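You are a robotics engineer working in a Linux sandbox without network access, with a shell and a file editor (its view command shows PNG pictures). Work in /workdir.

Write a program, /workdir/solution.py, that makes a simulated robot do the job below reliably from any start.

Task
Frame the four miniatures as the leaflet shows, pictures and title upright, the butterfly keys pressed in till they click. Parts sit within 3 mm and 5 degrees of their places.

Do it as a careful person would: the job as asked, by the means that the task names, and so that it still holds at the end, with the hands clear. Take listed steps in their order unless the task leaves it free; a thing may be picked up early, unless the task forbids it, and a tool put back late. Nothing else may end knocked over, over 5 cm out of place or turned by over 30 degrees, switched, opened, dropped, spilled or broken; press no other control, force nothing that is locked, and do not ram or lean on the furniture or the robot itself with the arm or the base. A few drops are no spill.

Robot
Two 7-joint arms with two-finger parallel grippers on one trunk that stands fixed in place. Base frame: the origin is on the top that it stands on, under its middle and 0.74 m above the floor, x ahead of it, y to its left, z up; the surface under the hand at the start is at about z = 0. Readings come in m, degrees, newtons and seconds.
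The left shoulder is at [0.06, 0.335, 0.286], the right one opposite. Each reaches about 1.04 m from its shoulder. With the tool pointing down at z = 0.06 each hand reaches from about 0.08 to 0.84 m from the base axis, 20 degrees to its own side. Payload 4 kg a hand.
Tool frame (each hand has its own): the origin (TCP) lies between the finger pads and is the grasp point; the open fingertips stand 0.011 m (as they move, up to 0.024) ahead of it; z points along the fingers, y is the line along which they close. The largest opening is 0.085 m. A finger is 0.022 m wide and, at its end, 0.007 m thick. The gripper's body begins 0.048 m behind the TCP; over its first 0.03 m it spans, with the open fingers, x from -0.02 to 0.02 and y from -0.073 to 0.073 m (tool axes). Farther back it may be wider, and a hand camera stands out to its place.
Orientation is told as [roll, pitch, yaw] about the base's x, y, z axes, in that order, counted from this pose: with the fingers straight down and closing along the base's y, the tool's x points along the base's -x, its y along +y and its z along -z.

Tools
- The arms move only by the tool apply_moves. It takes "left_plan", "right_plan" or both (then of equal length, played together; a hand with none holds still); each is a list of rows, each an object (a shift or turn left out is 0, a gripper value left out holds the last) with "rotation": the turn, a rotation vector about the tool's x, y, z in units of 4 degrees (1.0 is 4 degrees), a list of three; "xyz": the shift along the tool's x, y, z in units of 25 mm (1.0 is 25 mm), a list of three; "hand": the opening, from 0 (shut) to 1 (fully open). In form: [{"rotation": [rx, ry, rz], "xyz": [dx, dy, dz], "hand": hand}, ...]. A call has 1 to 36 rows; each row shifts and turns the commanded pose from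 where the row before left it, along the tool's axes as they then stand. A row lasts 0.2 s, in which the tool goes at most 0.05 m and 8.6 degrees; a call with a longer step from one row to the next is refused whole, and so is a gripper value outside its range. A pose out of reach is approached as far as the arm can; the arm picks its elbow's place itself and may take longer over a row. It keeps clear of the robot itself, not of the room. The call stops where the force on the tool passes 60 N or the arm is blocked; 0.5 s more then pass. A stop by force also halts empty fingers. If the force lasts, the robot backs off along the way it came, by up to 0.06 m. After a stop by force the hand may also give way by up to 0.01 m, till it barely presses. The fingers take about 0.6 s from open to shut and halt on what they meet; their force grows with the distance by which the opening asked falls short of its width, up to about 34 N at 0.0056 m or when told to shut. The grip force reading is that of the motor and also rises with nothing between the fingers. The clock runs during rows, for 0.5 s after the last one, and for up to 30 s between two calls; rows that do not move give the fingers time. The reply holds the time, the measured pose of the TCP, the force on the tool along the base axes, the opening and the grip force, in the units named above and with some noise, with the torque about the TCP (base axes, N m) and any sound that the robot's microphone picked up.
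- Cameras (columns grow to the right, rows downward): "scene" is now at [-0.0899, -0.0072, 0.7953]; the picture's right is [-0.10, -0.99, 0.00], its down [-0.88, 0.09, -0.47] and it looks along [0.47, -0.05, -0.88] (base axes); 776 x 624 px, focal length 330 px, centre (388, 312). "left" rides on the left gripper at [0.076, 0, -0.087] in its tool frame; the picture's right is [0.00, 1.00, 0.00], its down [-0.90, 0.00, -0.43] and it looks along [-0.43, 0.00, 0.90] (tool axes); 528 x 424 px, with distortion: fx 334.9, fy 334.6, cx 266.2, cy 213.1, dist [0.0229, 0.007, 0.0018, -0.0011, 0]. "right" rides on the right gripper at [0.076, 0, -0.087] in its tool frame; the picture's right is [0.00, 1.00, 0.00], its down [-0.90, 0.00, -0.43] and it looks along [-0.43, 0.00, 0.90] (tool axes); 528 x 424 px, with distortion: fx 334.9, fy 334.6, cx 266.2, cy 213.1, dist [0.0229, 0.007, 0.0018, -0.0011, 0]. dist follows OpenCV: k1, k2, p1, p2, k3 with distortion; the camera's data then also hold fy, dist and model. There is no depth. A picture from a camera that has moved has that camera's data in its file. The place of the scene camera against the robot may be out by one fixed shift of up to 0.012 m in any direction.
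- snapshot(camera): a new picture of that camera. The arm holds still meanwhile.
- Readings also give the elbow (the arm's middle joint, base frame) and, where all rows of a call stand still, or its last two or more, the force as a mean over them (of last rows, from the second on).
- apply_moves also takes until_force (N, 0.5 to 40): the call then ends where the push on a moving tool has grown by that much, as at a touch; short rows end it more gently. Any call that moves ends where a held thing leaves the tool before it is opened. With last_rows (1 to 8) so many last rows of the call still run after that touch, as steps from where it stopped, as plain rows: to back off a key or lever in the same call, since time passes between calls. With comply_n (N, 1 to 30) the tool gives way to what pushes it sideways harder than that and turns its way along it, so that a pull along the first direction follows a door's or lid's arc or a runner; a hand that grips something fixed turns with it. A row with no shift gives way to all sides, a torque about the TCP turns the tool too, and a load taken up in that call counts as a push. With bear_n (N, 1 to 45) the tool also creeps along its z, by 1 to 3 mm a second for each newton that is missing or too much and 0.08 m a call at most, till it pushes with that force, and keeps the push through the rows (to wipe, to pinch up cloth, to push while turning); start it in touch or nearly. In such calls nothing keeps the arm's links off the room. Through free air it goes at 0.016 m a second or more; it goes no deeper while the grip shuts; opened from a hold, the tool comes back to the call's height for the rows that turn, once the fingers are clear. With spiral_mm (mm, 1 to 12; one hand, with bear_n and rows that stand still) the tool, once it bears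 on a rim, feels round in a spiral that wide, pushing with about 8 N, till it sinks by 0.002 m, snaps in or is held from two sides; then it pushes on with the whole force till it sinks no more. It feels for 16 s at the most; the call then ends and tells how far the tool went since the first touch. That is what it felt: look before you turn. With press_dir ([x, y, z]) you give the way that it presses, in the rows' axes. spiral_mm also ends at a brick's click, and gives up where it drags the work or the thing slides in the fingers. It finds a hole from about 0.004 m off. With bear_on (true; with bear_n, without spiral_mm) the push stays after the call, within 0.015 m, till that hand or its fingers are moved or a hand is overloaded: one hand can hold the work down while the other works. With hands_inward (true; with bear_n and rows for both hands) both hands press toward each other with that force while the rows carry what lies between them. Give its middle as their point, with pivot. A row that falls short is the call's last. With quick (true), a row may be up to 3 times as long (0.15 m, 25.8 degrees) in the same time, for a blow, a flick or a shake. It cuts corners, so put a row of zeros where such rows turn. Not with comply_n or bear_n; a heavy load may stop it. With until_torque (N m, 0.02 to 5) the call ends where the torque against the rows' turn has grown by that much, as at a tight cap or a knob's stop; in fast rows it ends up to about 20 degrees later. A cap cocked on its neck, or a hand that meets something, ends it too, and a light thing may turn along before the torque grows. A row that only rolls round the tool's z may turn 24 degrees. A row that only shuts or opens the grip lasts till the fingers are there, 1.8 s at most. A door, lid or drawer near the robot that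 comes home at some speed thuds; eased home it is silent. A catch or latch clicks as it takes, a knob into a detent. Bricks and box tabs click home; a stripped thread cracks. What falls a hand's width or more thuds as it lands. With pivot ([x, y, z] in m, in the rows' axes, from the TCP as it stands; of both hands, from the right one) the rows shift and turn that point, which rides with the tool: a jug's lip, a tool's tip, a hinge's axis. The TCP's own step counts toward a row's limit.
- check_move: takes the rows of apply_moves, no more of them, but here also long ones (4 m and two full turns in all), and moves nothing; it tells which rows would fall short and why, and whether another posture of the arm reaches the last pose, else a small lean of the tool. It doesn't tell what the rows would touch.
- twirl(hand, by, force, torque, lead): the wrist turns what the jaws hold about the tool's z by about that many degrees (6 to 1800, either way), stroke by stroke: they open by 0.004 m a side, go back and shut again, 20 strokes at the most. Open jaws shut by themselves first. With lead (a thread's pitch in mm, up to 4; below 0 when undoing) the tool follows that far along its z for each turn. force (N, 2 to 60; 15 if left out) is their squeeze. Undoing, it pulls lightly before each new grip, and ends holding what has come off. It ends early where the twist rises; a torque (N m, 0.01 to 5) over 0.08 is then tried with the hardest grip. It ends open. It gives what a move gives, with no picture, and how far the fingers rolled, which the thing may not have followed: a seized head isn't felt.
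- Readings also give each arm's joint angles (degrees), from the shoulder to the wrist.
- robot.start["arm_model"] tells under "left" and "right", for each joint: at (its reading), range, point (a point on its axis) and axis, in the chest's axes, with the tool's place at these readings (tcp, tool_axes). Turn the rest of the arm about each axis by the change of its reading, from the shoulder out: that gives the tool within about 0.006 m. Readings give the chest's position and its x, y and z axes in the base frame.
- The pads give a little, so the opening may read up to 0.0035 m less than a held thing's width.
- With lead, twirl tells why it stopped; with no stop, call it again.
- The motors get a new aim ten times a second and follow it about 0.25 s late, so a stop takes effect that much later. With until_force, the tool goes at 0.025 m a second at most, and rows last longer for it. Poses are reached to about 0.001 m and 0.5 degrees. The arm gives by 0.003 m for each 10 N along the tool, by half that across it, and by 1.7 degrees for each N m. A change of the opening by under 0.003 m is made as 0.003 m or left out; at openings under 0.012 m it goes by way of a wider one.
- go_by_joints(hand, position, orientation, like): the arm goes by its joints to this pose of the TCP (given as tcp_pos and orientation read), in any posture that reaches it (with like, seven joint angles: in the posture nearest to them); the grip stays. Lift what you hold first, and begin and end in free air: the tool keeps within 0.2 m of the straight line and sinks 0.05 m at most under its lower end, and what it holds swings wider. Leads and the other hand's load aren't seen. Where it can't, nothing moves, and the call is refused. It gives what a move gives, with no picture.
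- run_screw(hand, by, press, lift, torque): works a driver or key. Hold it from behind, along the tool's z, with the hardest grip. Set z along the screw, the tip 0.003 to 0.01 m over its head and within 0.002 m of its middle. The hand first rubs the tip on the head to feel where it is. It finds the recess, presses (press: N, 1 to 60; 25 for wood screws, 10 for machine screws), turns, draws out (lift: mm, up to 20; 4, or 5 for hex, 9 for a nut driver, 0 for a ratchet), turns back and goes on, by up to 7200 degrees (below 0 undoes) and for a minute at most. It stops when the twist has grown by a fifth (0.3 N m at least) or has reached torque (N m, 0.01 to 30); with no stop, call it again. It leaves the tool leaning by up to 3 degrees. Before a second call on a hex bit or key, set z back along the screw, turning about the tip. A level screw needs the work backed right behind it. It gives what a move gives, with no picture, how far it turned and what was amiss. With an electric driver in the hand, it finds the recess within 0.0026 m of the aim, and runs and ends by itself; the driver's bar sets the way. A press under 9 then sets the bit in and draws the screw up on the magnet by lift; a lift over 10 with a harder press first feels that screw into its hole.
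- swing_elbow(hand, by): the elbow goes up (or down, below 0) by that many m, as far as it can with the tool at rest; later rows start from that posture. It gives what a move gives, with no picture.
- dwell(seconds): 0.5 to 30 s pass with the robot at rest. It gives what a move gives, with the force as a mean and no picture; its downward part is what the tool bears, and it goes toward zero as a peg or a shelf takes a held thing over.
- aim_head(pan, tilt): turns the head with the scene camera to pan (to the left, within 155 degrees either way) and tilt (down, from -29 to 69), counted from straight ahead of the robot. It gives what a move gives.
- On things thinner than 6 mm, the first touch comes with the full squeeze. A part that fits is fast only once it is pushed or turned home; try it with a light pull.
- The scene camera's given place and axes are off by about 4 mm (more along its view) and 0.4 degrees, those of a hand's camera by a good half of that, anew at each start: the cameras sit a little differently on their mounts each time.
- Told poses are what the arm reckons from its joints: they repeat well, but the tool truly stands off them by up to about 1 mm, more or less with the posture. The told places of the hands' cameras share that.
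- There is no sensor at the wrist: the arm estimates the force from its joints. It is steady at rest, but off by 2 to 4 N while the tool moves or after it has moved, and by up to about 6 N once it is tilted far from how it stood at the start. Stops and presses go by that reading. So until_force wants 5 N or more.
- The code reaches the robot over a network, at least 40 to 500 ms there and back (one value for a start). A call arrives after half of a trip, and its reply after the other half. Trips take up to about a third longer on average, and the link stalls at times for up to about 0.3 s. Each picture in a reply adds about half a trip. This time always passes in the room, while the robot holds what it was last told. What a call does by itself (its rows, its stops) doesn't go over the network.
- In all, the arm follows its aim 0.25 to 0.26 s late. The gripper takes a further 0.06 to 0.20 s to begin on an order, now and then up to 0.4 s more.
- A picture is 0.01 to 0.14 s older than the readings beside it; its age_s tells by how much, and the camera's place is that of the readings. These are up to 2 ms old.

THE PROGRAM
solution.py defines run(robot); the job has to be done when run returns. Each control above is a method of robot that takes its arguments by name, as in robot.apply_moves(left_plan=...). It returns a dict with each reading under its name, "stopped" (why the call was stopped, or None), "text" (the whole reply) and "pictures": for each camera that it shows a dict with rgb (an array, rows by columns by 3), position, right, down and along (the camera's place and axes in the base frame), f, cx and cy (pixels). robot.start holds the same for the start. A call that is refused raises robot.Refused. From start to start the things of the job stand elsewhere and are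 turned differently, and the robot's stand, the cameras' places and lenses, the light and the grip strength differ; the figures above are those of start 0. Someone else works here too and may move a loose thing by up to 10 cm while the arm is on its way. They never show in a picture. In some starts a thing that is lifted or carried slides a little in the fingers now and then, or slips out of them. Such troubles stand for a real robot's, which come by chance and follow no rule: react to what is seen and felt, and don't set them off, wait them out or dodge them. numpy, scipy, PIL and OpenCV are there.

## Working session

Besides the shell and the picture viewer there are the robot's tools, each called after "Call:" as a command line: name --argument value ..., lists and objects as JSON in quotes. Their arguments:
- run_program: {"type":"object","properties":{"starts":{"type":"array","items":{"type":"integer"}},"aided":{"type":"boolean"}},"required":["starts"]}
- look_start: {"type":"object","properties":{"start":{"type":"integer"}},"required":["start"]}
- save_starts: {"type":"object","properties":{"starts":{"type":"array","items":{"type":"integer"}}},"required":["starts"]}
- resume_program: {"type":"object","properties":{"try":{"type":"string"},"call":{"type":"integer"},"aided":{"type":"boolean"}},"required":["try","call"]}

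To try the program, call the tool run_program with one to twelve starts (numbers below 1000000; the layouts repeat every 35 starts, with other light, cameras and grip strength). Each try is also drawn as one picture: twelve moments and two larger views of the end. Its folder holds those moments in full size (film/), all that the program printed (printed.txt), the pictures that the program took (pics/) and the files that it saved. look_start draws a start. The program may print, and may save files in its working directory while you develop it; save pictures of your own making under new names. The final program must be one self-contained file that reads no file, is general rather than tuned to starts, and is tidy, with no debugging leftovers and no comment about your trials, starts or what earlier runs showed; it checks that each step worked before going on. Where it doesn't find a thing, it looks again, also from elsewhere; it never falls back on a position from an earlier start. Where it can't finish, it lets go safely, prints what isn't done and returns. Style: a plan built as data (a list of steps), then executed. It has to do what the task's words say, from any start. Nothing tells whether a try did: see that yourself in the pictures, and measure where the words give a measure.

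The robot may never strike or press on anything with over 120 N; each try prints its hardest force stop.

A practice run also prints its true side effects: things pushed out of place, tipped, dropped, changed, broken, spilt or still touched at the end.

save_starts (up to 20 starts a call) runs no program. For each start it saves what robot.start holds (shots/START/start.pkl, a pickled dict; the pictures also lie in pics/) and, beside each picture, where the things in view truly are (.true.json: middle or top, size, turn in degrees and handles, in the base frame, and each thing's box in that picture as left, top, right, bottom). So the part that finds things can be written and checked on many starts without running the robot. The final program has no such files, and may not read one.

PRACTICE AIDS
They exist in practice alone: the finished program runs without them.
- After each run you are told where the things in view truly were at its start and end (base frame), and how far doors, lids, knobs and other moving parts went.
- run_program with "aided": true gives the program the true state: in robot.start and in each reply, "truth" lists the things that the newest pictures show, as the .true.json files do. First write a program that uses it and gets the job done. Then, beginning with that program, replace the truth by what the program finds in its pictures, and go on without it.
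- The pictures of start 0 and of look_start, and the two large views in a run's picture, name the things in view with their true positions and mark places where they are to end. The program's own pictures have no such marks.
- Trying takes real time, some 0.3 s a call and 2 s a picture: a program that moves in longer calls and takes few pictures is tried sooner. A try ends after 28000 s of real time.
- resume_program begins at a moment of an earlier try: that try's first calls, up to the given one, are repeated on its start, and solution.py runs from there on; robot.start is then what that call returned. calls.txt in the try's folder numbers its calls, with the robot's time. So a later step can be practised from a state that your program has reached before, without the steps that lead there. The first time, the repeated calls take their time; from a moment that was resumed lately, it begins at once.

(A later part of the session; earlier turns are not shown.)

```bash
cd /workdir && cat parts/d_arms.py parts/e_kinds.py
```

```text
# ---------------------------------------------------------------- the arms

HANDS = ('left', 'right')
SIDE = {'left': 1, 'right': -1}
JOINT_SIGNS = {'left': np.array([-1, 1, 1, 1, 1, 1, 1]), 'right': np.array([1, 1, -1, 1, -1, 1, -1])}
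UPPER_ARM, FOREARM, WRIST_TO_TCP = 420.8, 314.4, 309.5
JOINT_LOW = np.array([-165, 5, -165, 10, -165, 8, -165])
JOINT_HIGH = np.array([165, 120, 165, 141, 165, 112, 165])
SWIVELS = (20, 0, 40, -20, 60)
DOWN = pose(pitch=180)
FULL_OPENING = 85.0
SAFE_HEIGHT = 54.0


def other(hand):
    return HANDS[1 - HANDS.index(hand)]


def shoulder(hand):
    return np.array([60.0, 330.0 * SIDE[hand], 286.0])


def fingertip(opening):
    """How far the fingertips stand ahead of the TCP."""
    return float(np.interp(opening, (0, 14, 32, 42, 56, 68, 85), (23.6, 24.1, 23.1, 22.0, 19.6, 16.5, 10.7)))


def finger_solids(opening):
    """The corners of both fingers' pads, backings and links in the tool's frame."""
    tip, inner = fingertip(opening), opening / 2
    return [box((-reach, reach), (side * (inner + near), side * (inner + far)), (back, front))
            for side in (1, -1) for reach, near, far, back, front in
            ((11, 0, 7, tip - 38, tip), (8, 7, 13, tip - 38, tip - 4), (15, 0, 25, -60, tip - 32), (20, 8, 75, -65, tip - 50))]


def bend(turn, lean):
    return pose(pitch=lean, yaw=turn)[:3, :3]


def arm_at(hand, joints):
    """The elbow's place and the tool's pose at these joint angles."""
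    a = joints * JOINT_SIGNS[hand]
    upper = bend(a[0], a[1])
    fore = upper @ bend(a[2], a[3])
    elbow = shoulder(hand) + UPPER_ARM * upper[:, 2]
    T = np.eye(4)
    T[:3, :3] = fore @ bend(a[4], a[5]) @ bend(a[6] + 180, 0)
    T[:3, 3] = elbow + FOREARM * fore[:, 2] + WRIST_TO_TCP * T[:3, 2]
    return elbow, T


def joints_for(hand, T, swivel):
    """The joint angles for a tool pose with the elbow swung outward by `swivel`, or None."""
    reach = T[:3, 3] - WRIST_TO_TCP * T[:3, 2] - shoulder(hand)
    length = np.linalg.norm(reach)
    if not 200 < length < UPPER_ARM + FOREARM:
        return None
    axis = reach / length
    up = np.array([0, 0, 1]) - axis * axis[2]
    up /= np.linalg.norm(up)
    outward = SIDE[hand] * np.array([-axis[1], axis[0], 0]) / np.hypot(axis[0], axis[1])
    ahead = (UPPER_ARM ** 2 - FOREARM ** 2 + length ** 2) / (2 * length)
    swing = math.radians(swivel)
    elbow = axis * ahead + math.sqrt(UPPER_ARM ** 2 - ahead ** 2) * (up * math.cos(swing) + outward * math.sin(swing))
    angles, axes = [], np.eye(3)
    for link in (elbow, reach - elbow, T[:3, 2]):
        x, y, z = axes.T @ link
        angles += [math.degrees(math.atan2(y, x)), math.degrees(math.atan2(math.hypot(x, y), z))]
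        axes = axes @ bend(*angles[-2:])
    x, y, _ = axes.T @ -T[:3, 0]
    joints = np.array(angles + [math.degrees(math.atan2(y, x))]) * JOINT_SIGNS[hand]
    return joints if np.all((joints >= JOINT_LOW) & (joints <= JOINT_HIGH)) else None


def balls_between(a, b, radius):
    count = max(2, math.ceil(math.dist(a, b) / radius) + 1)
    return np.column_stack([np.linspace(a, b, count), np.full(count, radius)])


def moved_balls(T, balls):
    return np.column_stack([carry(T, balls[:, :3]), balls[:, 3]])


def hand_balls(opening):
    """Balls (x, y, z, radius) in the tool's frame that cover the hand, its camera and the wrist."""
    tip, inner = fingertip(opening), opening / 2
    halves = [(0, inner + 5, tip - 10, 12), (0, inner + 9, tip - 34, 17), (0, 42 + inner / 5, -52, 23), (42, 22, -152, 30)]
    return np.array([(x, side * y, z, radius) for x, y, z, radius in halves for side in (1, -1)]
                    + [(0, 0, -65, 30), (0, 0, -105, 42), (76, 0, -98, 28), (45, 0, -120, 25)]
                    + [(0, 0, z, 47) for z in (-155, -205, -255, -305)])


def arm_balls(hand, elbow, T, tool_balls):
    """Balls round the tool, then round the forearm and the outer part of the upper arm."""
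    wrist = T[:3, 3] - WRIST_TO_TCP * T[:3, 2]
    return np.vstack([moved_balls(T, tool_balls), balls_between(wrist, elbow, 50),
                      balls_between(elbow, (elbow + 2 * shoulder(hand)) / 3, 52)])


MAST = np.vstack([balls_between((0, 0, 10), (0, 0, 70), 50), balls_between((-85, 0, 105), (48, 0, 105), 28),
                  balls_between((-10, 0, 115), (-100, 0, 770), 34), [(-95, 0, 800, 70)]])


def base_balls(hand):
    x, y, z = shoulder(hand)
    return np.vstack([balls_between((x, y, 10), (x, y, 220), 50), [(x, y, z, 68)]])


def parked(hand):
    """The pose and joint angles in which an arm waits, high and out at its own side."""
    outward = pose(*shoulder(hand)[:2], yaw=70 * SIDE[hand])
    T = outward @ pose(390, 0, 370, yaw=180) @ DOWN
    return T, joints_for(hand, T, 0)


class Room:
    """What an arm has to keep clear of while the other one waits."""

    def __init__(self, board, leaflet, waiting=None, pan=0.0):
        self.board, self.leaflet = board, leaflet
        self.robot = {}
        for hand in HANDS:
            idle = other(hand)
            elbow, T = arm_at(idle, parked(idle)[1] if waiting is None else waiting[idle])
            self.robot[hand] = np.vstack([moved_balls(pose(yaw=pan), MAST), base_balls(hand), base_balls(idle),
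                                          arm_balls(idle, elbow, T, hand_balls(FULL_OPENING))])

    def clearance(self, hand, joints, tool_balls, shift=0.0):
        elbow, T = arm_at(hand, joints)
        T[:3, 3] += shift
        balls = arm_balls(hand, elbow, T, tool_balls)
        centres, fixed = balls[:, :3], self.robot[hand]
        gaps = [(np.linalg.norm(centres[:, None] - fixed[:, :3], axis=2) - fixed[:, 3]).min(axis=1)]
        x, y, z = carry(inv(self.leaflet), centres).T
        solids = [(abs(x) - 210, 0.47 * z - 0.88 * (y + 12), z - 265)]
        x, y, z = carry(inv(self.board), centres).T
        solids += [(670 - abs(x), z - 270), (530 - abs(x), 270 - y, z - 220), (440 - y,)]  # bench ends, back corners, wall
        gaps += [np.linalg.norm(np.maximum(solid, 0), axis=0) for solid in solids]
        return (np.min(gaps, axis=0) - balls[:, 3]).min()

    def posture(self, hand, poses, tool_balls):
        """The cost and the joint angles at the first pose of the best way to reach all these poses."""
        best = (math.inf, None)
        for rank, swivel in enumerate(SWIVELS):
            cost, found = 0.5 * rank, []
            for T in poses:
                joints = joints_for(hand, T, swivel) if cost < best[0] else None
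                gap = -1 if joints is None else self.clearance(hand, joints, tool_balls)
                if gap < 2:
                    break
                slack = np.minimum(joints - JOINT_LOW, JOINT_HIGH - joints) / (25, 8, 25, 12, 25, 10, 25)
                cost += 4 * max(0, 1 - gap / 25) + 1.5 * np.maximum(0, 1 - slack).sum()
                found.append(joints)
            if len(found) == len(poses) and cost < best[0]:
                best = (cost, found[0])
        return best

    def passable(self, hand, start, goal, tool_balls):
        """Whether the arm can turn its joints evenly from one (pose, joints) to another."""
        (A, from_joints), (B, to_joints) = start, goal
        error = A[:3, 3] - arm_at(hand, from_joints)[1][:3, 3]
        bottom = [(moved_balls(T, tool_balls) @ (0, 0, 1, -1)).min() for T in (A, B)]
        room = min(12, *(self.clearance(hand, q, tool_balls, e) - 3 for q, e in ((from_joints, error), (to_joints, 0))))
        for share in np.linspace(0, 1, 4 + int(abs(to_joints - from_joints).max() / 8))[1:-1]:
            joints, shift = from_joints + (to_joints - from_joints) * share, error * (1 - share)
            T = pose(*shift) @ arm_at(hand, joints)[1]
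            if ((moved_balls(T, tool_balls) @ (0, 0, 1, -1)).min() < min(SAFE_HEIGHT, min(bottom) - 3)
                    or T[2, 3] < min(A[2, 3], B[2, 3]) - 30
                    or math.dist(T[:3, 3], A[:3, 3] + (B[:3, 3] - A[:3, 3]) * share) > 140
                    or self.clearance(hand, joints, tool_balls, shift) < room):
                return False
        return True

    def route(self, hand, start, goal, tool_balls, lift=0, depth=3):
        """The stops (pose, joints) on a free way to the goal, or None; `lift` asks for a detour."""
        if not lift and self.passable(hand, start, goal, tool_balls):
            return [goal]
        middle = (start[1] + goal[1]) / 2
        T = arm_at(hand, middle)[1]
        T[2, 3] = (start[0][2, 3] + goal[0][2, 3]) / 2 + lift
        inward = (self.board[:3, 3] - T[:3, 3]) * (1, 1, 0)
        tried = 0
        for rise, pull in ((8, 0), (60, 0), (8, 0.4), (140, 0), (60, 0.7), (240, 0), (140, 0.7), (330, 0.3)) if depth else ():
            via = pose(*(inward * pull + (0, 0, rise))) @ T
            options = [q for q in (joints_for(hand, via, swivel) for swivel in SWIVELS)
                       if q is not None and self.clearance(hand, q, tool_balls) > 15]
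            if options and tried < 3:
                tried += 1
                stop = (via, min(options, key=lambda q: abs(q - middle).sum()))
                first = self.route(hand, start, stop, tool_balls, 0, depth - 1)
                second = first and self.route(hand, stop, goal, tool_balls, 0, depth - 1)
                if second:
                    return first + second
        return None


# ---------------------------------------------------------------- parts and how to hold them

@dataclass(frozen=True, eq=False)
class Kind:
    name: str
    shape: Prism
    colour: str
    spins: dict             # turns of the hand about the part in which it can be gripped, with their costs
    tips: tuple             # heights of the fingertips above the part's underside, best first
    offsets: tuple          # places along the part at which it can be gripped, best first
    max_tilt: float
    period: int             # the turn after which its outline repeats
    look: tuple             # shift of the tool, in its own axes, from the grip to the look
    hover: tuple            # from the seat to where it is measured: backward, inward, up
    entry: float            # height above the seat at which it first meets the frame
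    stop: float = 0.0       # height above the seat at which it is let go
    turns: tuple = (0,)     # turns in which it may sit
    tumbled: bool = False   # it has to be rolled over before it can be fitted


MINIATURES = {colour: Kind(f'{colour} miniature', MINIATURE, colour, {0: 0, 90: 0, 180: 0, 270: 0}, (5, 7.5), (0, 9, -9), 20,
                           90, (0, 0, -95), (0, 0, 55), 3) for colour in ('green', 'yellow', 'red', 'blue')}
MOULDINGS = Kind('moulding', MOULDING, 'dark wood', {0: 0, 180: 0}, (8, 13), (10, 25, 45, -15), 40,
                 360, (15, 0, -130), (15, 50, 48), 10)
KEYS = Kind('butterfly key', KEY, 'pale wood', {90: 0, 270: 0, 0: 14, 180: 14}, (6, 7.5), (0,), 20,
            180, (0, 0, -80), (25, 0, 30), 9.5, stop=4, turns=(0, 180))
TITLE = Kind('title plate', PLATE, 'brass', {0: 0, 180: 0, 90: 18, 270: 18}, (2.5,), (0, 14, -14), 20,
             180, (0, 0, -80), (35, 30, 28), 9)
TUMBLED_KEYS = [replace(KEYS, shape=shape, tips=(2.5, 7.5, 10.5), max_tilt=40, turns=(0,), tumbled=True)
                for shape in (KEY_UPSIDE_DOWN, KEY_ON_SIDE, KEY_ON_END)]
TUMBLED_TITLES = [replace(TITLE, shape=shape, spins={90: 0, 270: 0}, tips=tips, max_tilt=40, tumbled=True)
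                  for shape, tips in ((PLATE, (1.5,)), (PLATE_ON_SIDE, (2.5, 7)))]
WAYS_TO_LIE = {KEYS.name: [KEYS] + TUMBLED_KEYS, TITLE.name: [TITLE] + TUMBLED_TITLES}
# How each kind is sought from high above: the steps in place and turn, and the least score.
SURVEY = ([(MOULDINGS, 3, 4, 0.68)] + [(kind, 3, 10, 0.82) for kind in MINIATURES.values()]
          + [(TITLE, 2, 8, 0.7), (KEYS, 2, 30, 0.9)])
TILT_COST = {0: 0, 10: 2, 20: 4, -10: 5, 30: 6, -20: 9, 40: 10}
ROLL = 70   # a part that is set down rolled this far tips onto its next face


@dataclass(eq=False)
class Part:
    """What is believed about a loose part."""
    kind: Kind
    pose: np.ndarray
    pinned: bool = None     # None until a moulding has been seen from near
    lost: bool = False      # it may lie somewhere near this pose, in any way
    sure: bool = False      # the face on which it lies has been seen from very near

    @property
    def askew(self):
        return self.pose[2, 3] > 1 or lean_of(self.pose) > 1


@dataclass
class Grasp:
    tool: np.ndarray        # the tool's pose in the part's frame
    width: float            # of the part between the fingers
    opening: float          # of the fingers as they come down
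    cost: float
    hand: str = None
    turn: int = 0           # of the part in its seat
    joints: np.ndarray = None       # at the look before the grip
    stopover: np.ndarray = None     # where the part is laid down, if it cannot go straight to its seat


def rolled(kind, T):
    """A part that lies at T, rolled about its length so that it stands on an edge."""
    middle = pose(z=kind.shape.height / 2)
    R = T @ middle @ pose(roll=ROLL) @ inv(middle)
    return raised(R, -carry(R, kind.shape.corners)[:, 2].min())


def grip_pose(width, spin, tilt, offset, tip):
    """The tool's pose in a part's frame, with the lowest corner of the fingers at height `tip`."""
    height = tip + 11 * abs(math.sin(math.radians(tilt)))
    return pose(yaw=spin) @ pose(-offset, 0, height, pitch=tilt) @ DOWN @ pose(z=-fingertip(width))


def hand_overlap(T, width, opening, obstacles):
    """How deep the hand at pose T reaches into the bench or the (prism, pose) obstacles."""
    tip, outer = fingertip(width), opening / 2
    points = carry(T, np.vstack([box((-11, 0, 11), (-outer - 7, -width / 2 - 1, width / 2 + 1, outer + 7), [tip]),
                                 box((-8, 8), (-outer - 13, outer + 13), [tip - 4]),
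                                 box((-11, 11), (-outer - 7, outer + 7), (tip - 12, tip - 24)),
                                 box((-15, 15), (-outer - 22, outer + 22), [tip - 36]),
                                 box((-20, 20), (-50, 0, 50), [-48]), box([95], (-20, 20), [-80])]))
    worst = max(0.0, 1 - points[:, 2].min())
    for prism, place in obstacles:
        if math.dist(place[:2, 3], T[:2, 3]) < prism.radius + 130:
            local = carry(inv(place), points)
            local = local[local[:, 2] < prism.height + 1]
            worst = np.minimum(prism.depth(local) + 1.5, prism.height + 1 - local[:, 2]).max(initial=worst)
    return worst


def load_balls(kind, tool):
    """Balls in the tool's frame round a held part."""
    radius = kind.shape.height / 2
    ends = max(0, kind.shape.half[0] - radius)
    return moved_balls(inv(tool), balls_between((-ends, 0, radius), (ends, 0, radius), radius))


def hover_pose(kind, seat, tool):
    """Where the tool holds a part so that the camera sees both the part and its seat."""
    backward, inward, up = kind.hover
    T = seat @ tool
    ahead = T[:3, 0] * (1, 1, 0)
    return pose(*(-backward * ahead / np.linalg.norm(ahead) + inward * seat[:3, 1] + (0, 0, up))) @ T


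def grips(part, obstacles, failed):
    """The ways to grip a part, cheapest first."""
    kind, options = part.kind, []
    for spin, tilt, (rank, offset) in itertools.product(kind.spins, TILT_COST, enumerate(kind.offsets)):
        length, width = 2 * np.roll(kind.shape.half, spin // 90)
        if abs(tilt) <= kind.max_tilt and abs(offset) < length / 2:
            variants = []
            for (place, tip), (narrow, gap) in itertools.product(enumerate(kind.tips), enumerate((13, 7))):
                tool, opening = grip_pose(width, spin, tilt, offset, tip), min(width + gap, FULL_OPENING)
                overlap = hand_overlap(part.pose @ tool, width, opening, obstacles)
                repeats = sum(np.less(apart(part.pose @ tool, T), (6, 8)).all() for T in failed)
                variants.append(Grasp(tool, width, opening, kind.spins[spin] + TILT_COST[tilt] + 2 * rank + 1.5 * place
                                      + narrow + 8 * repeats + (12 + 3 * overlap) * (overlap > 0)))
            options.append(min(variants, key=lambda grasp: grasp.cost))
    return sorted(options, key=lambda grasp: grasp.cost)


def choose_grasp(room, part, options, seat, joints_now, busy):
    """The cheapest of these grips with which one hand can take the part and put it at `seat`, or None."""
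    kind, best = part.kind, None
    for grasp, hand in itertools.product(options, HANDS):
        cost = grasp.cost + 2 * (hand != busy)
        tilt, roll = np.degrees(np.arcsin((seat @ grasp.tool)[2, :2]))
        if best and cost >= best.cost or not -31 < tilt < 51 or abs(roll) > 5:
            continue
        grip, balls = part.pose @ grasp.tool, hand_balls(grasp.opening)
        pick, at_pick = room.posture(hand, [grip @ pose(*kind.look), grip], balls)
        for turn in kind.turns if at_pick is not None else ():
            goal = seat @ pose(yaw=turn)
            place, at_place = room.posture(hand, [hover_pose(kind, goal, grasp.tool), goal @ grasp.tool], balls)
            if at_place is not None:
                total = cost + pick + place + (abs(at_pick - joints_now[hand]).max() + abs(at_place - at_pick).max()) / 100
                if not best or total < best.cost:
                    best = replace(grasp, cost=total, hand=hand, turn=turn, joints=at_pick)
    return best
```

```bash
cd /workdir && cat parts/f_motion.py parts/g_telling.py
```

```text
# ---------------------------------------------------------------- moving

class Trouble(Exception):
    """A step went wrong; it may be tried again."""


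def tool_in(reading, hand):
    return pose(*(1000 * np.array(reading[f'{hand}_tcp_pos'])), *reading[f'{hand}_orientation']) @ DOWN


class Arms:
    """The robot's controls in mm and poses.  One hand works while the other is parked."""

    def __init__(self, robot):
        self.robot, self.reading = robot, robot.start
        self.camera = {hand: inv(tool_in(robot.start, hand)) @ told_pose(robot.start['pictures'][hand]) for hand in HANDS}
        self.room = None
        self.hand = None    # the one at work
        self.aim = None     # its commanded pose, from which rows count
        self.load = None    # (kind, the tool's pose in the part's frame) of what it holds
        self.width = None   # of what it holds
        self.fallen = []    # where the part that last slipped out of the fingers may be
        self.heard = ''

    @property
    def tool(self):
        return tool_in(self.reading, self.hand)

    @property
    def opening(self):
        return 1000 * self.reading[f'{self.hand}_grip_width']

    @property
    def joints(self):
        return {hand: np.array(self.reading[f'{hand}_joint angles']) for hand in HANDS}

    @property
    def balls(self):
        return np.vstack([hand_balls(self.opening)] + ([load_balls(*self.load)] if self.load else []))

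    def look(self):
        view = View(self.robot.snapshot(camera=self.hand)['pictures'][self.hand], self.tool @ self.camera[self.hand])
        for corners in finger_solids(self.opening):
            view.hide(carry(self.tool, corners))
        return view

    def note(self, reply):
        """Takes in a reply; tells whether the call was stopped."""
        before, self.reading = self.tool, reply
        if reply['stopped']:
            self.aim = self.tool
        self.heard += str(reply.get('heard', ''))
        if self.load and (self.opening < self.width - 4 or 'left the tool' in str(reply['stopped'])):
            kind, self.load, self.aim = self.load[0], None, self.tool
            way = math.dist(before[:2, 3], self.tool[:2, 3]) + 1
            self.fallen = [Part(kind, between(self.tool, before, min(back / way, 1)), lost=True)
                           for back in np.arange(50, way + 100, 120)]
            raise Trouble(f'the {kind.name} slipped out of the fingers')
        return bool(reply['stopped'])

    def play(self, rows, **options):
        return self.note(self.robot.apply_moves(**{f'{self.hand}_plan': rows}, **options))

    def move(self, *poses, stride=30.0, opening=None, again=True, **options):
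        """Goes straight through these poses; tells whether it was stopped on the way."""
        rows, path = [], [self.aim]
        for goal in poses:
            distance, angle = apart(path[-1], goal)
            for left in range(max(1, math.ceil(distance / stride), math.ceil(angle / 6)), 0, -1):
                now, then = path[-1], between(path[-1], goal, 1 / left)
                rows.append({'xyz': ((inv(now) @ then)[:3, 3] / 25).tolist(),
                             'rotation': (turn_between(now, then) / 4).tolist()})
                path.append(then)
        if opening is not None:
            rows[0]['hand'] = min(1.0, opening / FULL_OPENING)
        for first in range(0, len(rows), 36):
            stopped = self.play(rows[first:first + 36], **options)
            fell_short = 'out of reach' in self.reading['text']
            if stopped:
                if 'as much as was asked' in self.reading['stopped'] and not fell_short:
                    self.aim = nearest_on(path[first:first + 37], self.tool[:3, 3])
                return True
            if fell_short:
                self.aim = self.tool
                if again:
                    return self.move(poses[-1], stride=stride / 2, again=False, **options)
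                if apart(self.tool, poses[-1])[0] > 2:
                    raise Trouble('the arm cannot get there')
                return False
        self.aim = path[-1]
        return False

    def feel(self, *poses, force=8.0):
        """Goes slowly through these poses; tells whether it met something."""
        return self.move(*poses, stride=3.0, until_force=force)

    def bear(self, force, **options):
        """Presses straight down with this force."""
        self.play([{'xyz': [0, 0, 0]}] * 3, bear_n=force, press_dir=(-self.tool[2, :3]).tolist(), **options)
        self.aim = self.tool

    def set_fingers(self, opening):
        self.play([{'hand': float(np.clip(opening / FULL_OPENING, 0, 1))}, {'xyz': [0, 0, 0]}])

    def rise(self, height=SAFE_HEIGHT + 6):
        """Lifts the hand straight up till it and its load are this far above the bench."""
        missing = height - (moved_balls(self.tool, self.balls) @ (0, 0, 1, -1)).min()
        if missing > 3:
            self.move(raised(self.aim, min(missing, 12)), raised(self.aim, missing), stride=15)

    def travel(self, goal, joints=None):
        """Takes the working hand through free air to a pose."""
        if joints is None:
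            joints = self.room.posture(self.hand, [goal], self.balls)[1]
        if joints is None:
            raise Trouble('a pose is out of reach')
        self.rise()
        for lift in (0, 30, 120, 240):
            stops = self.room.route(self.hand, (self.tool, self.joints[self.hand]), (goal, joints), self.balls, lift)
            try:
                for T, like in stops or ():
                    orientation = Rotation.from_matrix((T @ DOWN)[:3, :3]).as_euler('xyz', degrees=True)
                    if self.note(self.robot.go_by_joints(hand=self.hand, position=(T[:3, 3] / 1000).tolist(),
                                                         orientation=orientation.tolist(), like=like.tolist())):
                        raise Trouble('the arm was stopped on its way')
                    self.aim = T
            except self.robot.Refused:
                continue
            if stops:
                return
        raise Trouble('there is no free way for the arm')

    def easiest(self, options, balls):
        """Of several (hand, poses, cost), the hand, poses and first joint angles that take the least effort."""
        best = (math.inf, None)
        for hand, poses, cost in options:
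            cost += 3 * (hand != self.hand)
            effort, joints = self.room.posture(hand, poses, balls) if cost < best[0] else (0, None)
            if joints is not None:
                cost += effort + abs(joints - self.joints[hand]).max() / 60
                best = min(best, (cost, (hand, poses, joints)), key=lambda choice: choice[0])
        if best[1] is None:
            raise Trouble('neither hand can get there')
        return best[1]

    def survey_from(self, point, height):
        """Two pictures of a point's surroundings, taken side by side by the hand that gets there best."""
        aims = [(tilt, pose(*point, yaw=yaw) @ pose(pitch=tilt) @ pose(z=height) @ DOWN)
                for tilt in (10, 25, -10, 40) for yaw in range(0, 360, 45)]
        hand, (first, second), joints = self.easiest([(hand, [T @ pose(y=-25), T @ pose(y=25)], abs(tilt - 10) / 8)
                                                      for tilt, T in aims for hand in HANDS], hand_balls(FULL_OPENING))
        self.use(hand)
        self.open_wide()
        self.travel(first, joints)
        views = [self.look()]
        self.move(second)
        return views + [self.look()]

    def open_wide(self):
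        if self.opening < FULL_OPENING - 5:
            self.rise()
            self.set_fingers(FULL_OPENING)

    def park(self):
        if self.hand:
            self.travel(*parked(self.hand))
        self.hand = None

    def use(self, hand):
        if hand != self.hand:
            self.park()
            self.hand = hand
            self.aim = self.tool


# ---------------------------------------------------------------- making things out

def blankness(view, T, start, end):
    """How bright a stretch of the plate's line of lettering is against the brass beside it."""
    along = np.arange(start, end, 0.4)
    line, beside = (view.brightness(T, along, across, PLATE.height).mean() for across in (np.arange(-2, 2.1, 0.5), (-6, -5, 5, 6)))
    return line / (beside + 1)


def upright(view, kind, T):
    """The pose turned so that its y points to the top of the picture or title."""
    def sky(T):
        across, band = np.arange(-24, 25, 2.0), np.arange(12, 25, 2.0)
        return view.brightness(T, across, band, MINIATURE.height).mean() - view.brightness(T, across, -band, MINIATURE.height).mean()

    def word_gap(T):
        return blankness(view, T, -7.6, -6)

    if kind.shape is MINIATURE:
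        return max((T @ pose(yaw=turn) for turn in (0, 90, 180, 270)), key=sky)
    return max((T, T @ pose(yaw=180)), key=word_gap) if kind is TITLE else T


def has_pins(view, T):
    """Whether something stands out from a moulding at both places of the pins."""
    def contrast(place):
        pin, beside = (view.sample(view.tones, view.project(carry(T @ place, points))) for points in
                       (box((-1.5, 0, 1.5), (-1.5, 0, 1.5), (24, 27, 30)), box((-16, -12, 12, 16), (-2, 0, 2), [MOULDING.height])))
        return np.percentile(np.linalg.norm(pin - np.median(beside, axis=0), axis=1), 80)

    return bool(min(contrast(place) for _, place in PINS) > 0.2)


def likely_poses(view, kind, centre, half, floor, least):
    step, turn = max(1.0, kind.shape.radius / 50), min(10, round(300 / kind.shape.radius))
    found = sweep(view, kind.shape, kind.colour, centre, (half, half), step, range(0, kind.period, turn), floor, 3)
    return [T for score, T in found if score > least]


def right_face(view, kind, sighting):
    """Whether a flat plate shows its holes, and its lettering or its bare back as this kind does."""
    return (kind.shape is not PLATE or sighting.seen < 0.75
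            or (blankness(view, sighting.pose, -26, 26) > 0.94) == kind.tumbled
            and refine([view], HOLES, sighting.pose, (0.5, 0.5, 0.05, 0.02, 0.02, 0.5), ()).support > 0.3)


def genuine(view, kind, sighting, least=None):
    """Whether a sighting has the edges, the colour, all the sides and the face of this kind of part."""
    return (sighting.support > (least or (0.68 if kind.name == KEYS.name else 0.56))
            and sighting.seen > 0.75 * kind.tumbled
            and colour_share(view, kind.shape, kind.colour, sighting.pose) > 0.35
            and weakest_side(view, kind.shape, sighting.pose) > 0.22
            and right_face(view, kind, sighting))


def distinct(found):
    """The (kind, sighting) pairs, likeliest first, without those that overlap a likelier one."""
    def likelihood(pair):
        kind, sighting = pair
        return sighting.support + 0.1 * (lean_of(sighting.pose) < 0.5) - 0.04 * kind.tumbled - 0.08 * (kind.shape is KEY_ON_END)

    kept = []
    for kind, sighting in sorted(found, key=likelihood, reverse=True):
        face = carry(sighting.pose, kind.shape.face[::5])
        if all((better.shape.depth(carry(inv(seen.pose), face)) > -2).mean() < 0.15 for better, seen in kept):
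            kept.append((kind, sighting))
    return kept


def ground_under(prism, T, obstacles, margin=0.0):
    """The heights of points on a prism's underside, and of the obstacles that reach `margin` beneath them."""
    points = carry(T, np.vstack([prism.feet[::2], prism.face[::12] * (1, 1, 0)]))
    ground = np.zeros(len(points))
    for obstacle, P in obstacles:
        if math.dist(P[:2, 3], T[:2, 3]) < prism.radius + obstacle.radius:
            over = obstacle.depth(carry(inv(P), points)) > margin
            ground[over] = np.maximum(ground[over], P[2, 3] + obstacle.height)
    return points[:, 2], ground


def resting(views, prism, guess, obstacles):
    """The fit of a part that lies on some of the obstacles, or None."""
    fit = refine(views, prism, refine(views[:1], prism, guess, ASKEW).pose, ASKEW)
    underside, ground = ground_under(prism, fit.pose, obstacles)
    if fit.seen < 0.8 or not ground.any() or abs((underside - ground).min()) > 11 or underside.min() < -4:
        return None
    if np.ptp(ground) == 0 and ground[0] > BOARD.height:
        return refine(views, prism, pose(*fit.pose[:2, 3], ground[0], yaw=yaw_of(fit.pose)), rings=(3,))
    return fit


def spot(views, kinds, centre, half, frame, supports=()):
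    """The parts of these kinds, as (kind, sighting), that lie round `centre` beside the frame or on a support."""
    found = []
    for kind, floor in itertools.product(kinds, (0, 12, 26, 37) if supports else (0,)):
        for T in likely_poses(views[0], kind, centre, half, floor, 0.45):
            if floor == 0 and not ground_under(kind.shape, T, frame, 6)[1].any():
                found.append((kind, refine(views[:1], kind.shape, T), None))
            if ground_under(kind.shape, T, supports, -3)[1].max() > max(0, floor - 5):
                found.append((kind, resting(views, kind.shape, T, supports), 0.78 if kind.tumbled else None))
    return distinct((kind, sighting) for kind, sighting, least in found if sighting and genuine(views[0], kind, sighting, least))


def solve_camera(views, tools, rough):
    """A hand camera's true pose on its tool and the board's pose, from pictures of the pegs."""
    centres, pixels = np.array([carry(T, (0, 0, 5)) for T in PEGS]), []
    for view in views:
        guess = sweep(view, BOARD, 'black', rough[:2, 3], (40, 40), 2, yaw_of(rough) + np.arange(-4, 5, 2), count=1)[0][1]
        pegs = refine([view], Group((PEG, T) for T in PEGS), raised(guess, BOARD.height), (6, 6, 8, 1, 1, 3), (4, 8), (0, -6, 6))
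        if pegs.support < 0.6:
            raise Trouble('the pegs are not to be seen')
        pixels.append(view.project(carry(pegs.pose, centres)))

    def misses(x):
        board = rough @ pose(x[6], x[7], yaw=x[8])
        return np.concatenate([(view.pixels(carry(inv(view.pose @ pose(*x[:6])) @ board, centres)) - at)[view.shows(at)].ravel() / 0.25
                               for view, at in zip(views, pixels)] + [x / (4, 4, 5, 0.4, 0.4, 0.4, 30, 30, 5)])

    x = least_squares(misses, np.zeros(9)).x
    return inv(tools[0]) @ views[0].pose @ pose(*x[:6]), rough @ pose(x[6], x[7], yaw=x[8])


def held_pose(view, kind, expected, tool):
    """A held part's pose.  The jaws fix it across; between them it may have slid down or swung."""
    jaws = pose(yaw=90 * round(yaw_of(inv(expected) @ tool @ DOWN) / 90))
    shape, guess = Group([(IN_HAND[kind.shape], inv(jaws))]), expected @ jaws
    across, twist = (0.1, 0.03) if kind is KEYS else (2, 1.0)
    starts = [(pose(x), (2, 0.1, 0.1)) for x in (0, -2, 2, -4, 4)] + [(pose(z=z), (0.03, 2, 0.03)) for z in (0, -2, -3.5, -5)]
    if kind is not KEYS:
        starts += [(pose(x, 0, z, pitch=pitch), (6, 5, 10)) for x in (0, -4, 4) for z in (0, -4) for pitch in (0, -5, 5)]

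    def likelihood(sighting):
        along, _, down = carry(inv(guess), sighting.pose[:3, 3])
        return sighting.support - 0.04 * max(0, abs(along) - 1) - 0.015 * abs(down) - 0.03 * lean_of(inv(guess) @ sighting.pose)

    best = max((refine([view], shape, guess @ start, (along, across, down, 0.1, swing, twist), (1.5,))
                for start, (along, down, swing) in starts), key=likelihood)
    return replace(best, pose=best.pose @ inv(jaws))
```

```bash
cd /workdir && sed -n 1,290p parts/h_job.py
```

```text
# ---------------------------------------------------------------- the job

@dataclass(eq=False)
class Place:
    """One part's place in the finished frame."""
    name: str
    kind: Kind
    seat: np.ndarray    # in the board's frame
    pinned: bool = False


class Job:
    def __init__(self, robot):
        self.robot, self.arms = robot, Arms(robot)
        self.board = {}             # its pose as each hand's camera measures it
        self.scene_shift = pose()   # corrects the scene camera's told place
        self.loose = []             # the parts that lie about
        self.filled = []            # the places that have their part
        self.failed = []            # tool poses at which a grip went wrong
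        self.clue = None            # where a part was last expected in vain
        self.upset = set()          # names of the kinds of which one may have tumbled
        self.roll_axis = (1, 0, 0)  # a tumbled part is always rolled the same way round

    # ---- the bench

    def scene_view(self):
        picture = self.robot.snapshot(camera='scene')['pictures']['scene']
        return View(picture, self.scene_shift @ told_pose(picture))

    @staticmethod
    def find_leaflet(view, board):
        return sweep(view, LEAFLET_FOOT, 'paper', board[:2, 3] + (240, 0), (90, 150), 3, range(-110, -69, 2), count=1)[0][1]

    def find_frame(self):
        """Finds the frame and the leaflet roughly, and parks the arms."""
        arms, view = self.arms, self.scene_view()
        score, board = sweep(view, BOARD, 'black', (350, 0), (150, 400), 4, range(-135, -45, 5), count=1)[0]
        board = raised(refine([view], BOARD, board, rings=()).pose, BOARD.height)
        leaflet = self.find_leaflet(view, board)
        for hand in HANDS:
            arms.room = Room(board, leaflet, arms.joints)
            arms.use(hand)
            arms.park()
        arms.room = Room(board, leaflet)
        if score < 1.0:
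            raise Trouble('the frame back does not show well')

    def calibrate(self, hand):
        """Finds how the hand's camera really sits, and the board's pose, from two opposite views of the pegs."""
        arms, rough = self.arms, self.arms.room.board
        arms.use(hand)
        pairs = [[rough @ pose(yaw=yaw + turn) @ pose(-25, 0, 175, pitch=tilt) @ DOWN for turn in (0, 180)]
                 for tilt in (0, 10) for yaw in (0, 90, 180, 270)]

        def effort(pair):
            (first, a), (second, b) = (arms.room.posture(hand, [T], arms.balls) for T in pair)
            if a is None or b is None:
                return math.inf
            return (first + second + (abs(a - arms.joints[hand]).max() + abs(a - b).max()) / 100
                    + 20 * sum(np.allclose(T, F) for T in pair for F in self.failed))

        views, tools = [], []
        for T in min(pairs, key=effort):
            self.failed.append(T)
            arms.travel(T)
            views.append(arms.look())
            tools.append(arms.tool)
        arms.camera[hand], self.board[hand] = solve_camera(views, tools, rough)
        self.failed.clear()
        if len(self.board) == 1:
            self.scene_shift = pose(*(self.board[hand][:2, 3] - rough[:2, 3]))
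            arms.room = Room(self.board[hand], self.scene_shift @ arms.room.leaflet)

    def overviews(self):
        """Yields pictures of the bench: the scene camera's, then the parked hands' of what the arms hide from it."""
        self.arms.park()
        view, board = self.scene_view(), self.arms.room.board
        self.arms.room = Room(board, self.find_leaflet(view, board))
        yield view
        for hand in sorted(HANDS, key=lambda hand: -SIDE[hand] * board[1, 3]):
            self.arms.use(hand)
            self.arms.open_wide()
            self.arms.travel(*parked(hand))
            yield self.arms.look()

    def like(self, kind):
        return [part for part in self.loose if part.kind.name == kind.name]

    def missing(self, kind):
        return max(0, sum(place.kind is kind and place not in self.filled for place in PLACES) - len(self.like(kind)))

    def list_parts(self, view):
        """Adds the missing parts that show in an overview to the list of loose parts."""
        room = self.arms.room
        view.hide(carry(raised(room.board, -BOARD.height), JIG_BASE.corners), 1)
        view.hide(carry(room.leaflet, [(x, y, z) for x in (-210, 210) for y, z in ((-12, 0), (130, 265))]), 1)
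        for part in self.loose:
            view.hide(carry(part.pose, part.kind.shape.corners), 1)
        for kind, step, turn, least in SURVEY:
            for score, T in sweep(view, kind.shape, kind.colour, (370, room.board[1, 3]), (340, 500), step,
                                  range(0, kind.period, turn), count=self.missing(kind)) if self.missing(kind) else ():
                if score > least:
                    self.loose.append(Part(kind, refine([view], kind.shape, T, (4, 4, 0.05, 0.02, 0.02, 15), ()).pose))
                    view.hide(carry(T, kind.shape.corners), 1)

    def survey(self):
        for view in self.overviews():
            self.list_parts(view)
            if not any(self.missing(place.kind) for place in PLACES):
                return

    def ways_to_lie(self, kind):
        return WAYS_TO_LIE.get(kind.name, [kind]) if kind.name in self.upset else [kind]

    def remember(self, view, kind, sighting):
        """Puts a part that a hand's camera has seen on the list, in place of older notes of it."""
        part = Part(kind, sighting.pose)
        for old in self.like(kind):
            distance = math.dist(old.pose[:2, 3], part.pose[:2, 3])
            if distance < 20:
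                self.loose.remove(old)
                part.pinned = old.pinned
            if distance < 3 and old.sure:
                part.kind, part.sure = old.kind, True
        if sighting.seen > 0.75:
            part.pose, part.pinned = upright(view, kind, part.pose), kind is MOULDINGS and has_pins(view, part.pose)
        if part.kind.tumbled and part.pose[:3, 0] @ self.roll_axis < 0:
            part.pose = part.pose @ pose(yaw=180)
        self.loose.append(part)
        return part

    def inspect(self, sought):
        """Renews the list of loose parts from a hand's picture; returns those like `sought` that show well."""
        view, centre = self.arms.look(), sought.pose[:2, 3].copy()
        for part in self.loose:
            if part is not sought and not part.askew and math.dist(part.pose[:2, 3], centre) < part.kind.shape.radius + 80:
                sighting = refine([view], part.kind.shape, part.pose, rings=(3,))
                if sighting.support > 0.6 and sighting.seen > 0.4:
                    part.pose = sighting.pose
        found = spot([view], self.ways_to_lie(sought.kind), centre, 125, self.frame())
        parts = [(self.remember(view, kind, sighting), sighting) for kind, sighting in found]
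        self.loose = [part for part in self.loose if part is not sought]
        return [part for part, sighting in parts if sighting.seen > 0.75]

    def scan(self, place, centre):
        """Looks round a point for a place's part, however it lies; tells whether one turned up."""
        kind, known = place.kind, len(self.loose) + len(self.filled)
        self.upset.add(kind.name)
        views = self.arms.survey_from((*centre, 10), 110 + kind.shape.radius / 2)
        if self.sits(views, place):
            self.filled.append(place)
        seats = [(self.board[self.arms.hand] @ full.seat)[:2, 3] for full in self.filled if full.kind is kind]
        for way, sighting in spot(views, self.ways_to_lie(kind), centre, 100, self.frame(), self.obstacles()):
            if all(math.dist(sighting.pose[:2, 3], seat) > 8 for seat in seats):
                self.remember(views[0], way, sighting)
        return len(self.loose) + len(self.filled) > known

    def trace_lost(self, place):
        """Looks where a part was dropped or disturbed."""
        clues = [part.pose[:2, 3] for part in self.loose if part.lost]
        self.loose = [part for part in self.loose if not part.lost]
        for self.clue in clues:
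            if self.scan(place, self.clue):
                return

    def searches(self, place):
        """Looks ever wider for a missing part, and yields after each look."""
        for view in self.overviews():
            self.list_parts(view)
            yield True
        middle = self.arms.room.board[1, 3]
        points = [(x, middle + y) for x in (130, 290, 450, 610) for y in (0, 170, -170, 340, -340, 510, -510)]
        if self.clue is not None:
            points = [self.clue] + sorted(points, key=lambda point: math.dist(point, self.clue))
        for point in points:
            with contextlib.suppress(Trouble):
                self.scan(place, point)
            yield True

    def frame(self):
        """The jig and the frame as it now stands, as (prism, pose)."""
        board = self.arms.room.board
        return ([(prism, raised(board, -BOARD.height)) for prism in (JIG_BASE, JIG_RIM, BOARD)]
                + [(place.kind.shape, board @ place.seat) for place in self.filled])

    def obstacles(self, but=None):
        return self.frame() + [(part.kind.shape, part.pose) for part in self.loose if part is not but]

    def free_spots(self, kind, near, but=None):
        """Poses, nearest first, in which a part can lie on the bench with room for the fingers."""
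        middle, obstacles, room = self.arms.room.board[1, 3], self.obstacles(but), 75 if kind.tumbled else 30
        outline = kind.shape.points[::max(1, len(kind.shape.points) // 24)]
        points = sorted(((x, middle + y) for x in range(170, 520, 45) for y in range(-400, 401, 40)),
                        key=lambda point: math.dist(point, near))
        for point, yaw in itertools.product(points, (0, 90, 180, 270)):
            T = pose(*point, yaw=yaw)
            rim = carry(T, outline)
            if (rim[:, 0].min() > 150 and rim[:, 0].max() < 530 and abs(rim[:, 1] - middle).max() < 440
                    and all(math.dist(point, P[:2, 3]) > prism.radius + kind.shape.radius + room
                            or prism.depth(carry(inv(P), rim)).max() < -room for prism, P in obstacles)):
                yield T

    # ---- taking a part

    def grasp_for(self, part, seat, but=None):
        options = grips(part, self.obstacles(but or part), self.failed)
        return choose_grasp(self.arms.room, part, options, seat, self.arms.joints, self.arms.hand)

    def onward(self, part, place, but=None):
        """A grasp that takes a part to its seat or, if it has tumbled, rolls it over; or None."""
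        if not part.kind.tumbled:
            return self.grasp_for(part, self.arms.room.board @ place.seat, but)
        for T in itertools.islice(self.free_spots(part.kind, part.pose[:2, 3], but or part), 16):
            grasp = self.grasp_for(part, rolled(part.kind, T), but)
            if grasp:
                return replace(grasp, stopover=rolled(part.kind, T))
        return None

    def plan_grasp(self, part, place):
        """The grasp that takes the part on; where that is awkward, one that takes it to a stopover first."""
        grasp = None if part.askew else self.onward(part, place)
        if not grasp or grasp.cost > 22:
            for T in itertools.islice(self.free_spots(part.kind, part.pose[:2, 3], part), 0, 120, 3):
                first = self.grasp_for(part, T)
                if first and grasp and first.cost + 8 > grasp.cost:
                    break
                if first and self.onward(Part(part.kind, T @ pose(yaw=first.turn)), place, part):
                    return replace(first, stopover=T @ pose(yaw=first.turn))
        if not grasp:
            self.loose.remove(part)
            raise Trouble(f'the {part.kind.name} is out of reach')
        return grasp

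    def candidates(self, place):
        return [part for part in self.like(place.kind) if part.pinned in (None, place.pinned)]

    def select(self, place):
        """The loose part that suits this place best, with an eye on the places still to fill."""
        parts = self.candidates(place)
        urgent = [part for part in parts if part.askew or part.kind.tumbled or part.pinned]
        if urgent or len(parts) == 1:
            return (urgent or parts)[-1]
        places = [place] + [p for p in PLACES if p is not place and p not in self.filled
                            and (p.kind, p.pinned) == (place.kind, place.pinned)]
        grasps = [[self.onward(part, p) for part in parts] for p in places[:len(parts)]]
        return parts[linear_sum_assignment([[grasp.cost if grasp else 60 for grasp in row] for row in grasps])[1][0]]

    def approach(self, place):
        """Brings a hand over a part for this place and looks at it; returns the part and the grasp.

        Returns None if the part turns out to sit in its place."""
        arms, searches, part, clear = self.arms, self.searches(place), None, []
        self.trace_lost(place)
        for _ in range(30):
            while place not in self.filled and not self.candidates(place):
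                if not next(searches, False):
                    raise Trouble(f'no {place.kind.name} is to be found')
            if place in self.filled:
                return None
            part = part or self.select(place)
            grasp = self.plan_grasp(part, place)
            look = part.pose @ grasp.tool @ pose(*part.kind.look)
            if (part in clear and grasp.hand == arms.hand and np.less(apart(arms.tool, look), (30, 25)).all()
                    and abs(grasp.joints - arms.joints[arms.hand]).max() < 60):
                return part, grasp
            arms.use(grasp.hand)
            arms.open_wide()
            arms.travel(look, grasp.joints)
            if part.askew:
                return part, grasp
            expected, clear = part.pose[:2, 3], self.inspect(part)
            near = [p for p in self.candidates(place) if math.dist(p.pose[:2, 3], expected) < 130]
            part = min(near, key=lambda p: math.dist(p.pose[:2, 3], expected), default=None)
            if not clear:
                self.clue = expected
        raise Trouble(f'no {place.kind.name} could be made out from near')

    def check_before_grip(self, part):
        """Measures the part once more from just above it."""
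        view, sigma = self.arms.look(), (3, 3, 0.3, 1, 1, 3) if part.askew else LYING
        fits = [(way, refine([view], way.shape, part.pose, sigma)) for way in self.ways_to_lie(part.kind)]
        found = distinct((way, sighting) for way, sighting in fits if sighting.support > 0.45 and right_face(view, way, sighting)
                         and np.less(apart(sighting.pose, part.pose), (4, 8)).all())
        if not found:
            part.lost = part.askew
            raise Trouble(f'the {part.kind.name} is no longer where it was')
        kind, part.pose = found[0][0], found[0][1].pose
        if kind is not part.kind and not part.sure:
            part.kind, part.sure = kind, True
            raise Trouble(f'the {kind.name} lies on another face than it seemed')
```

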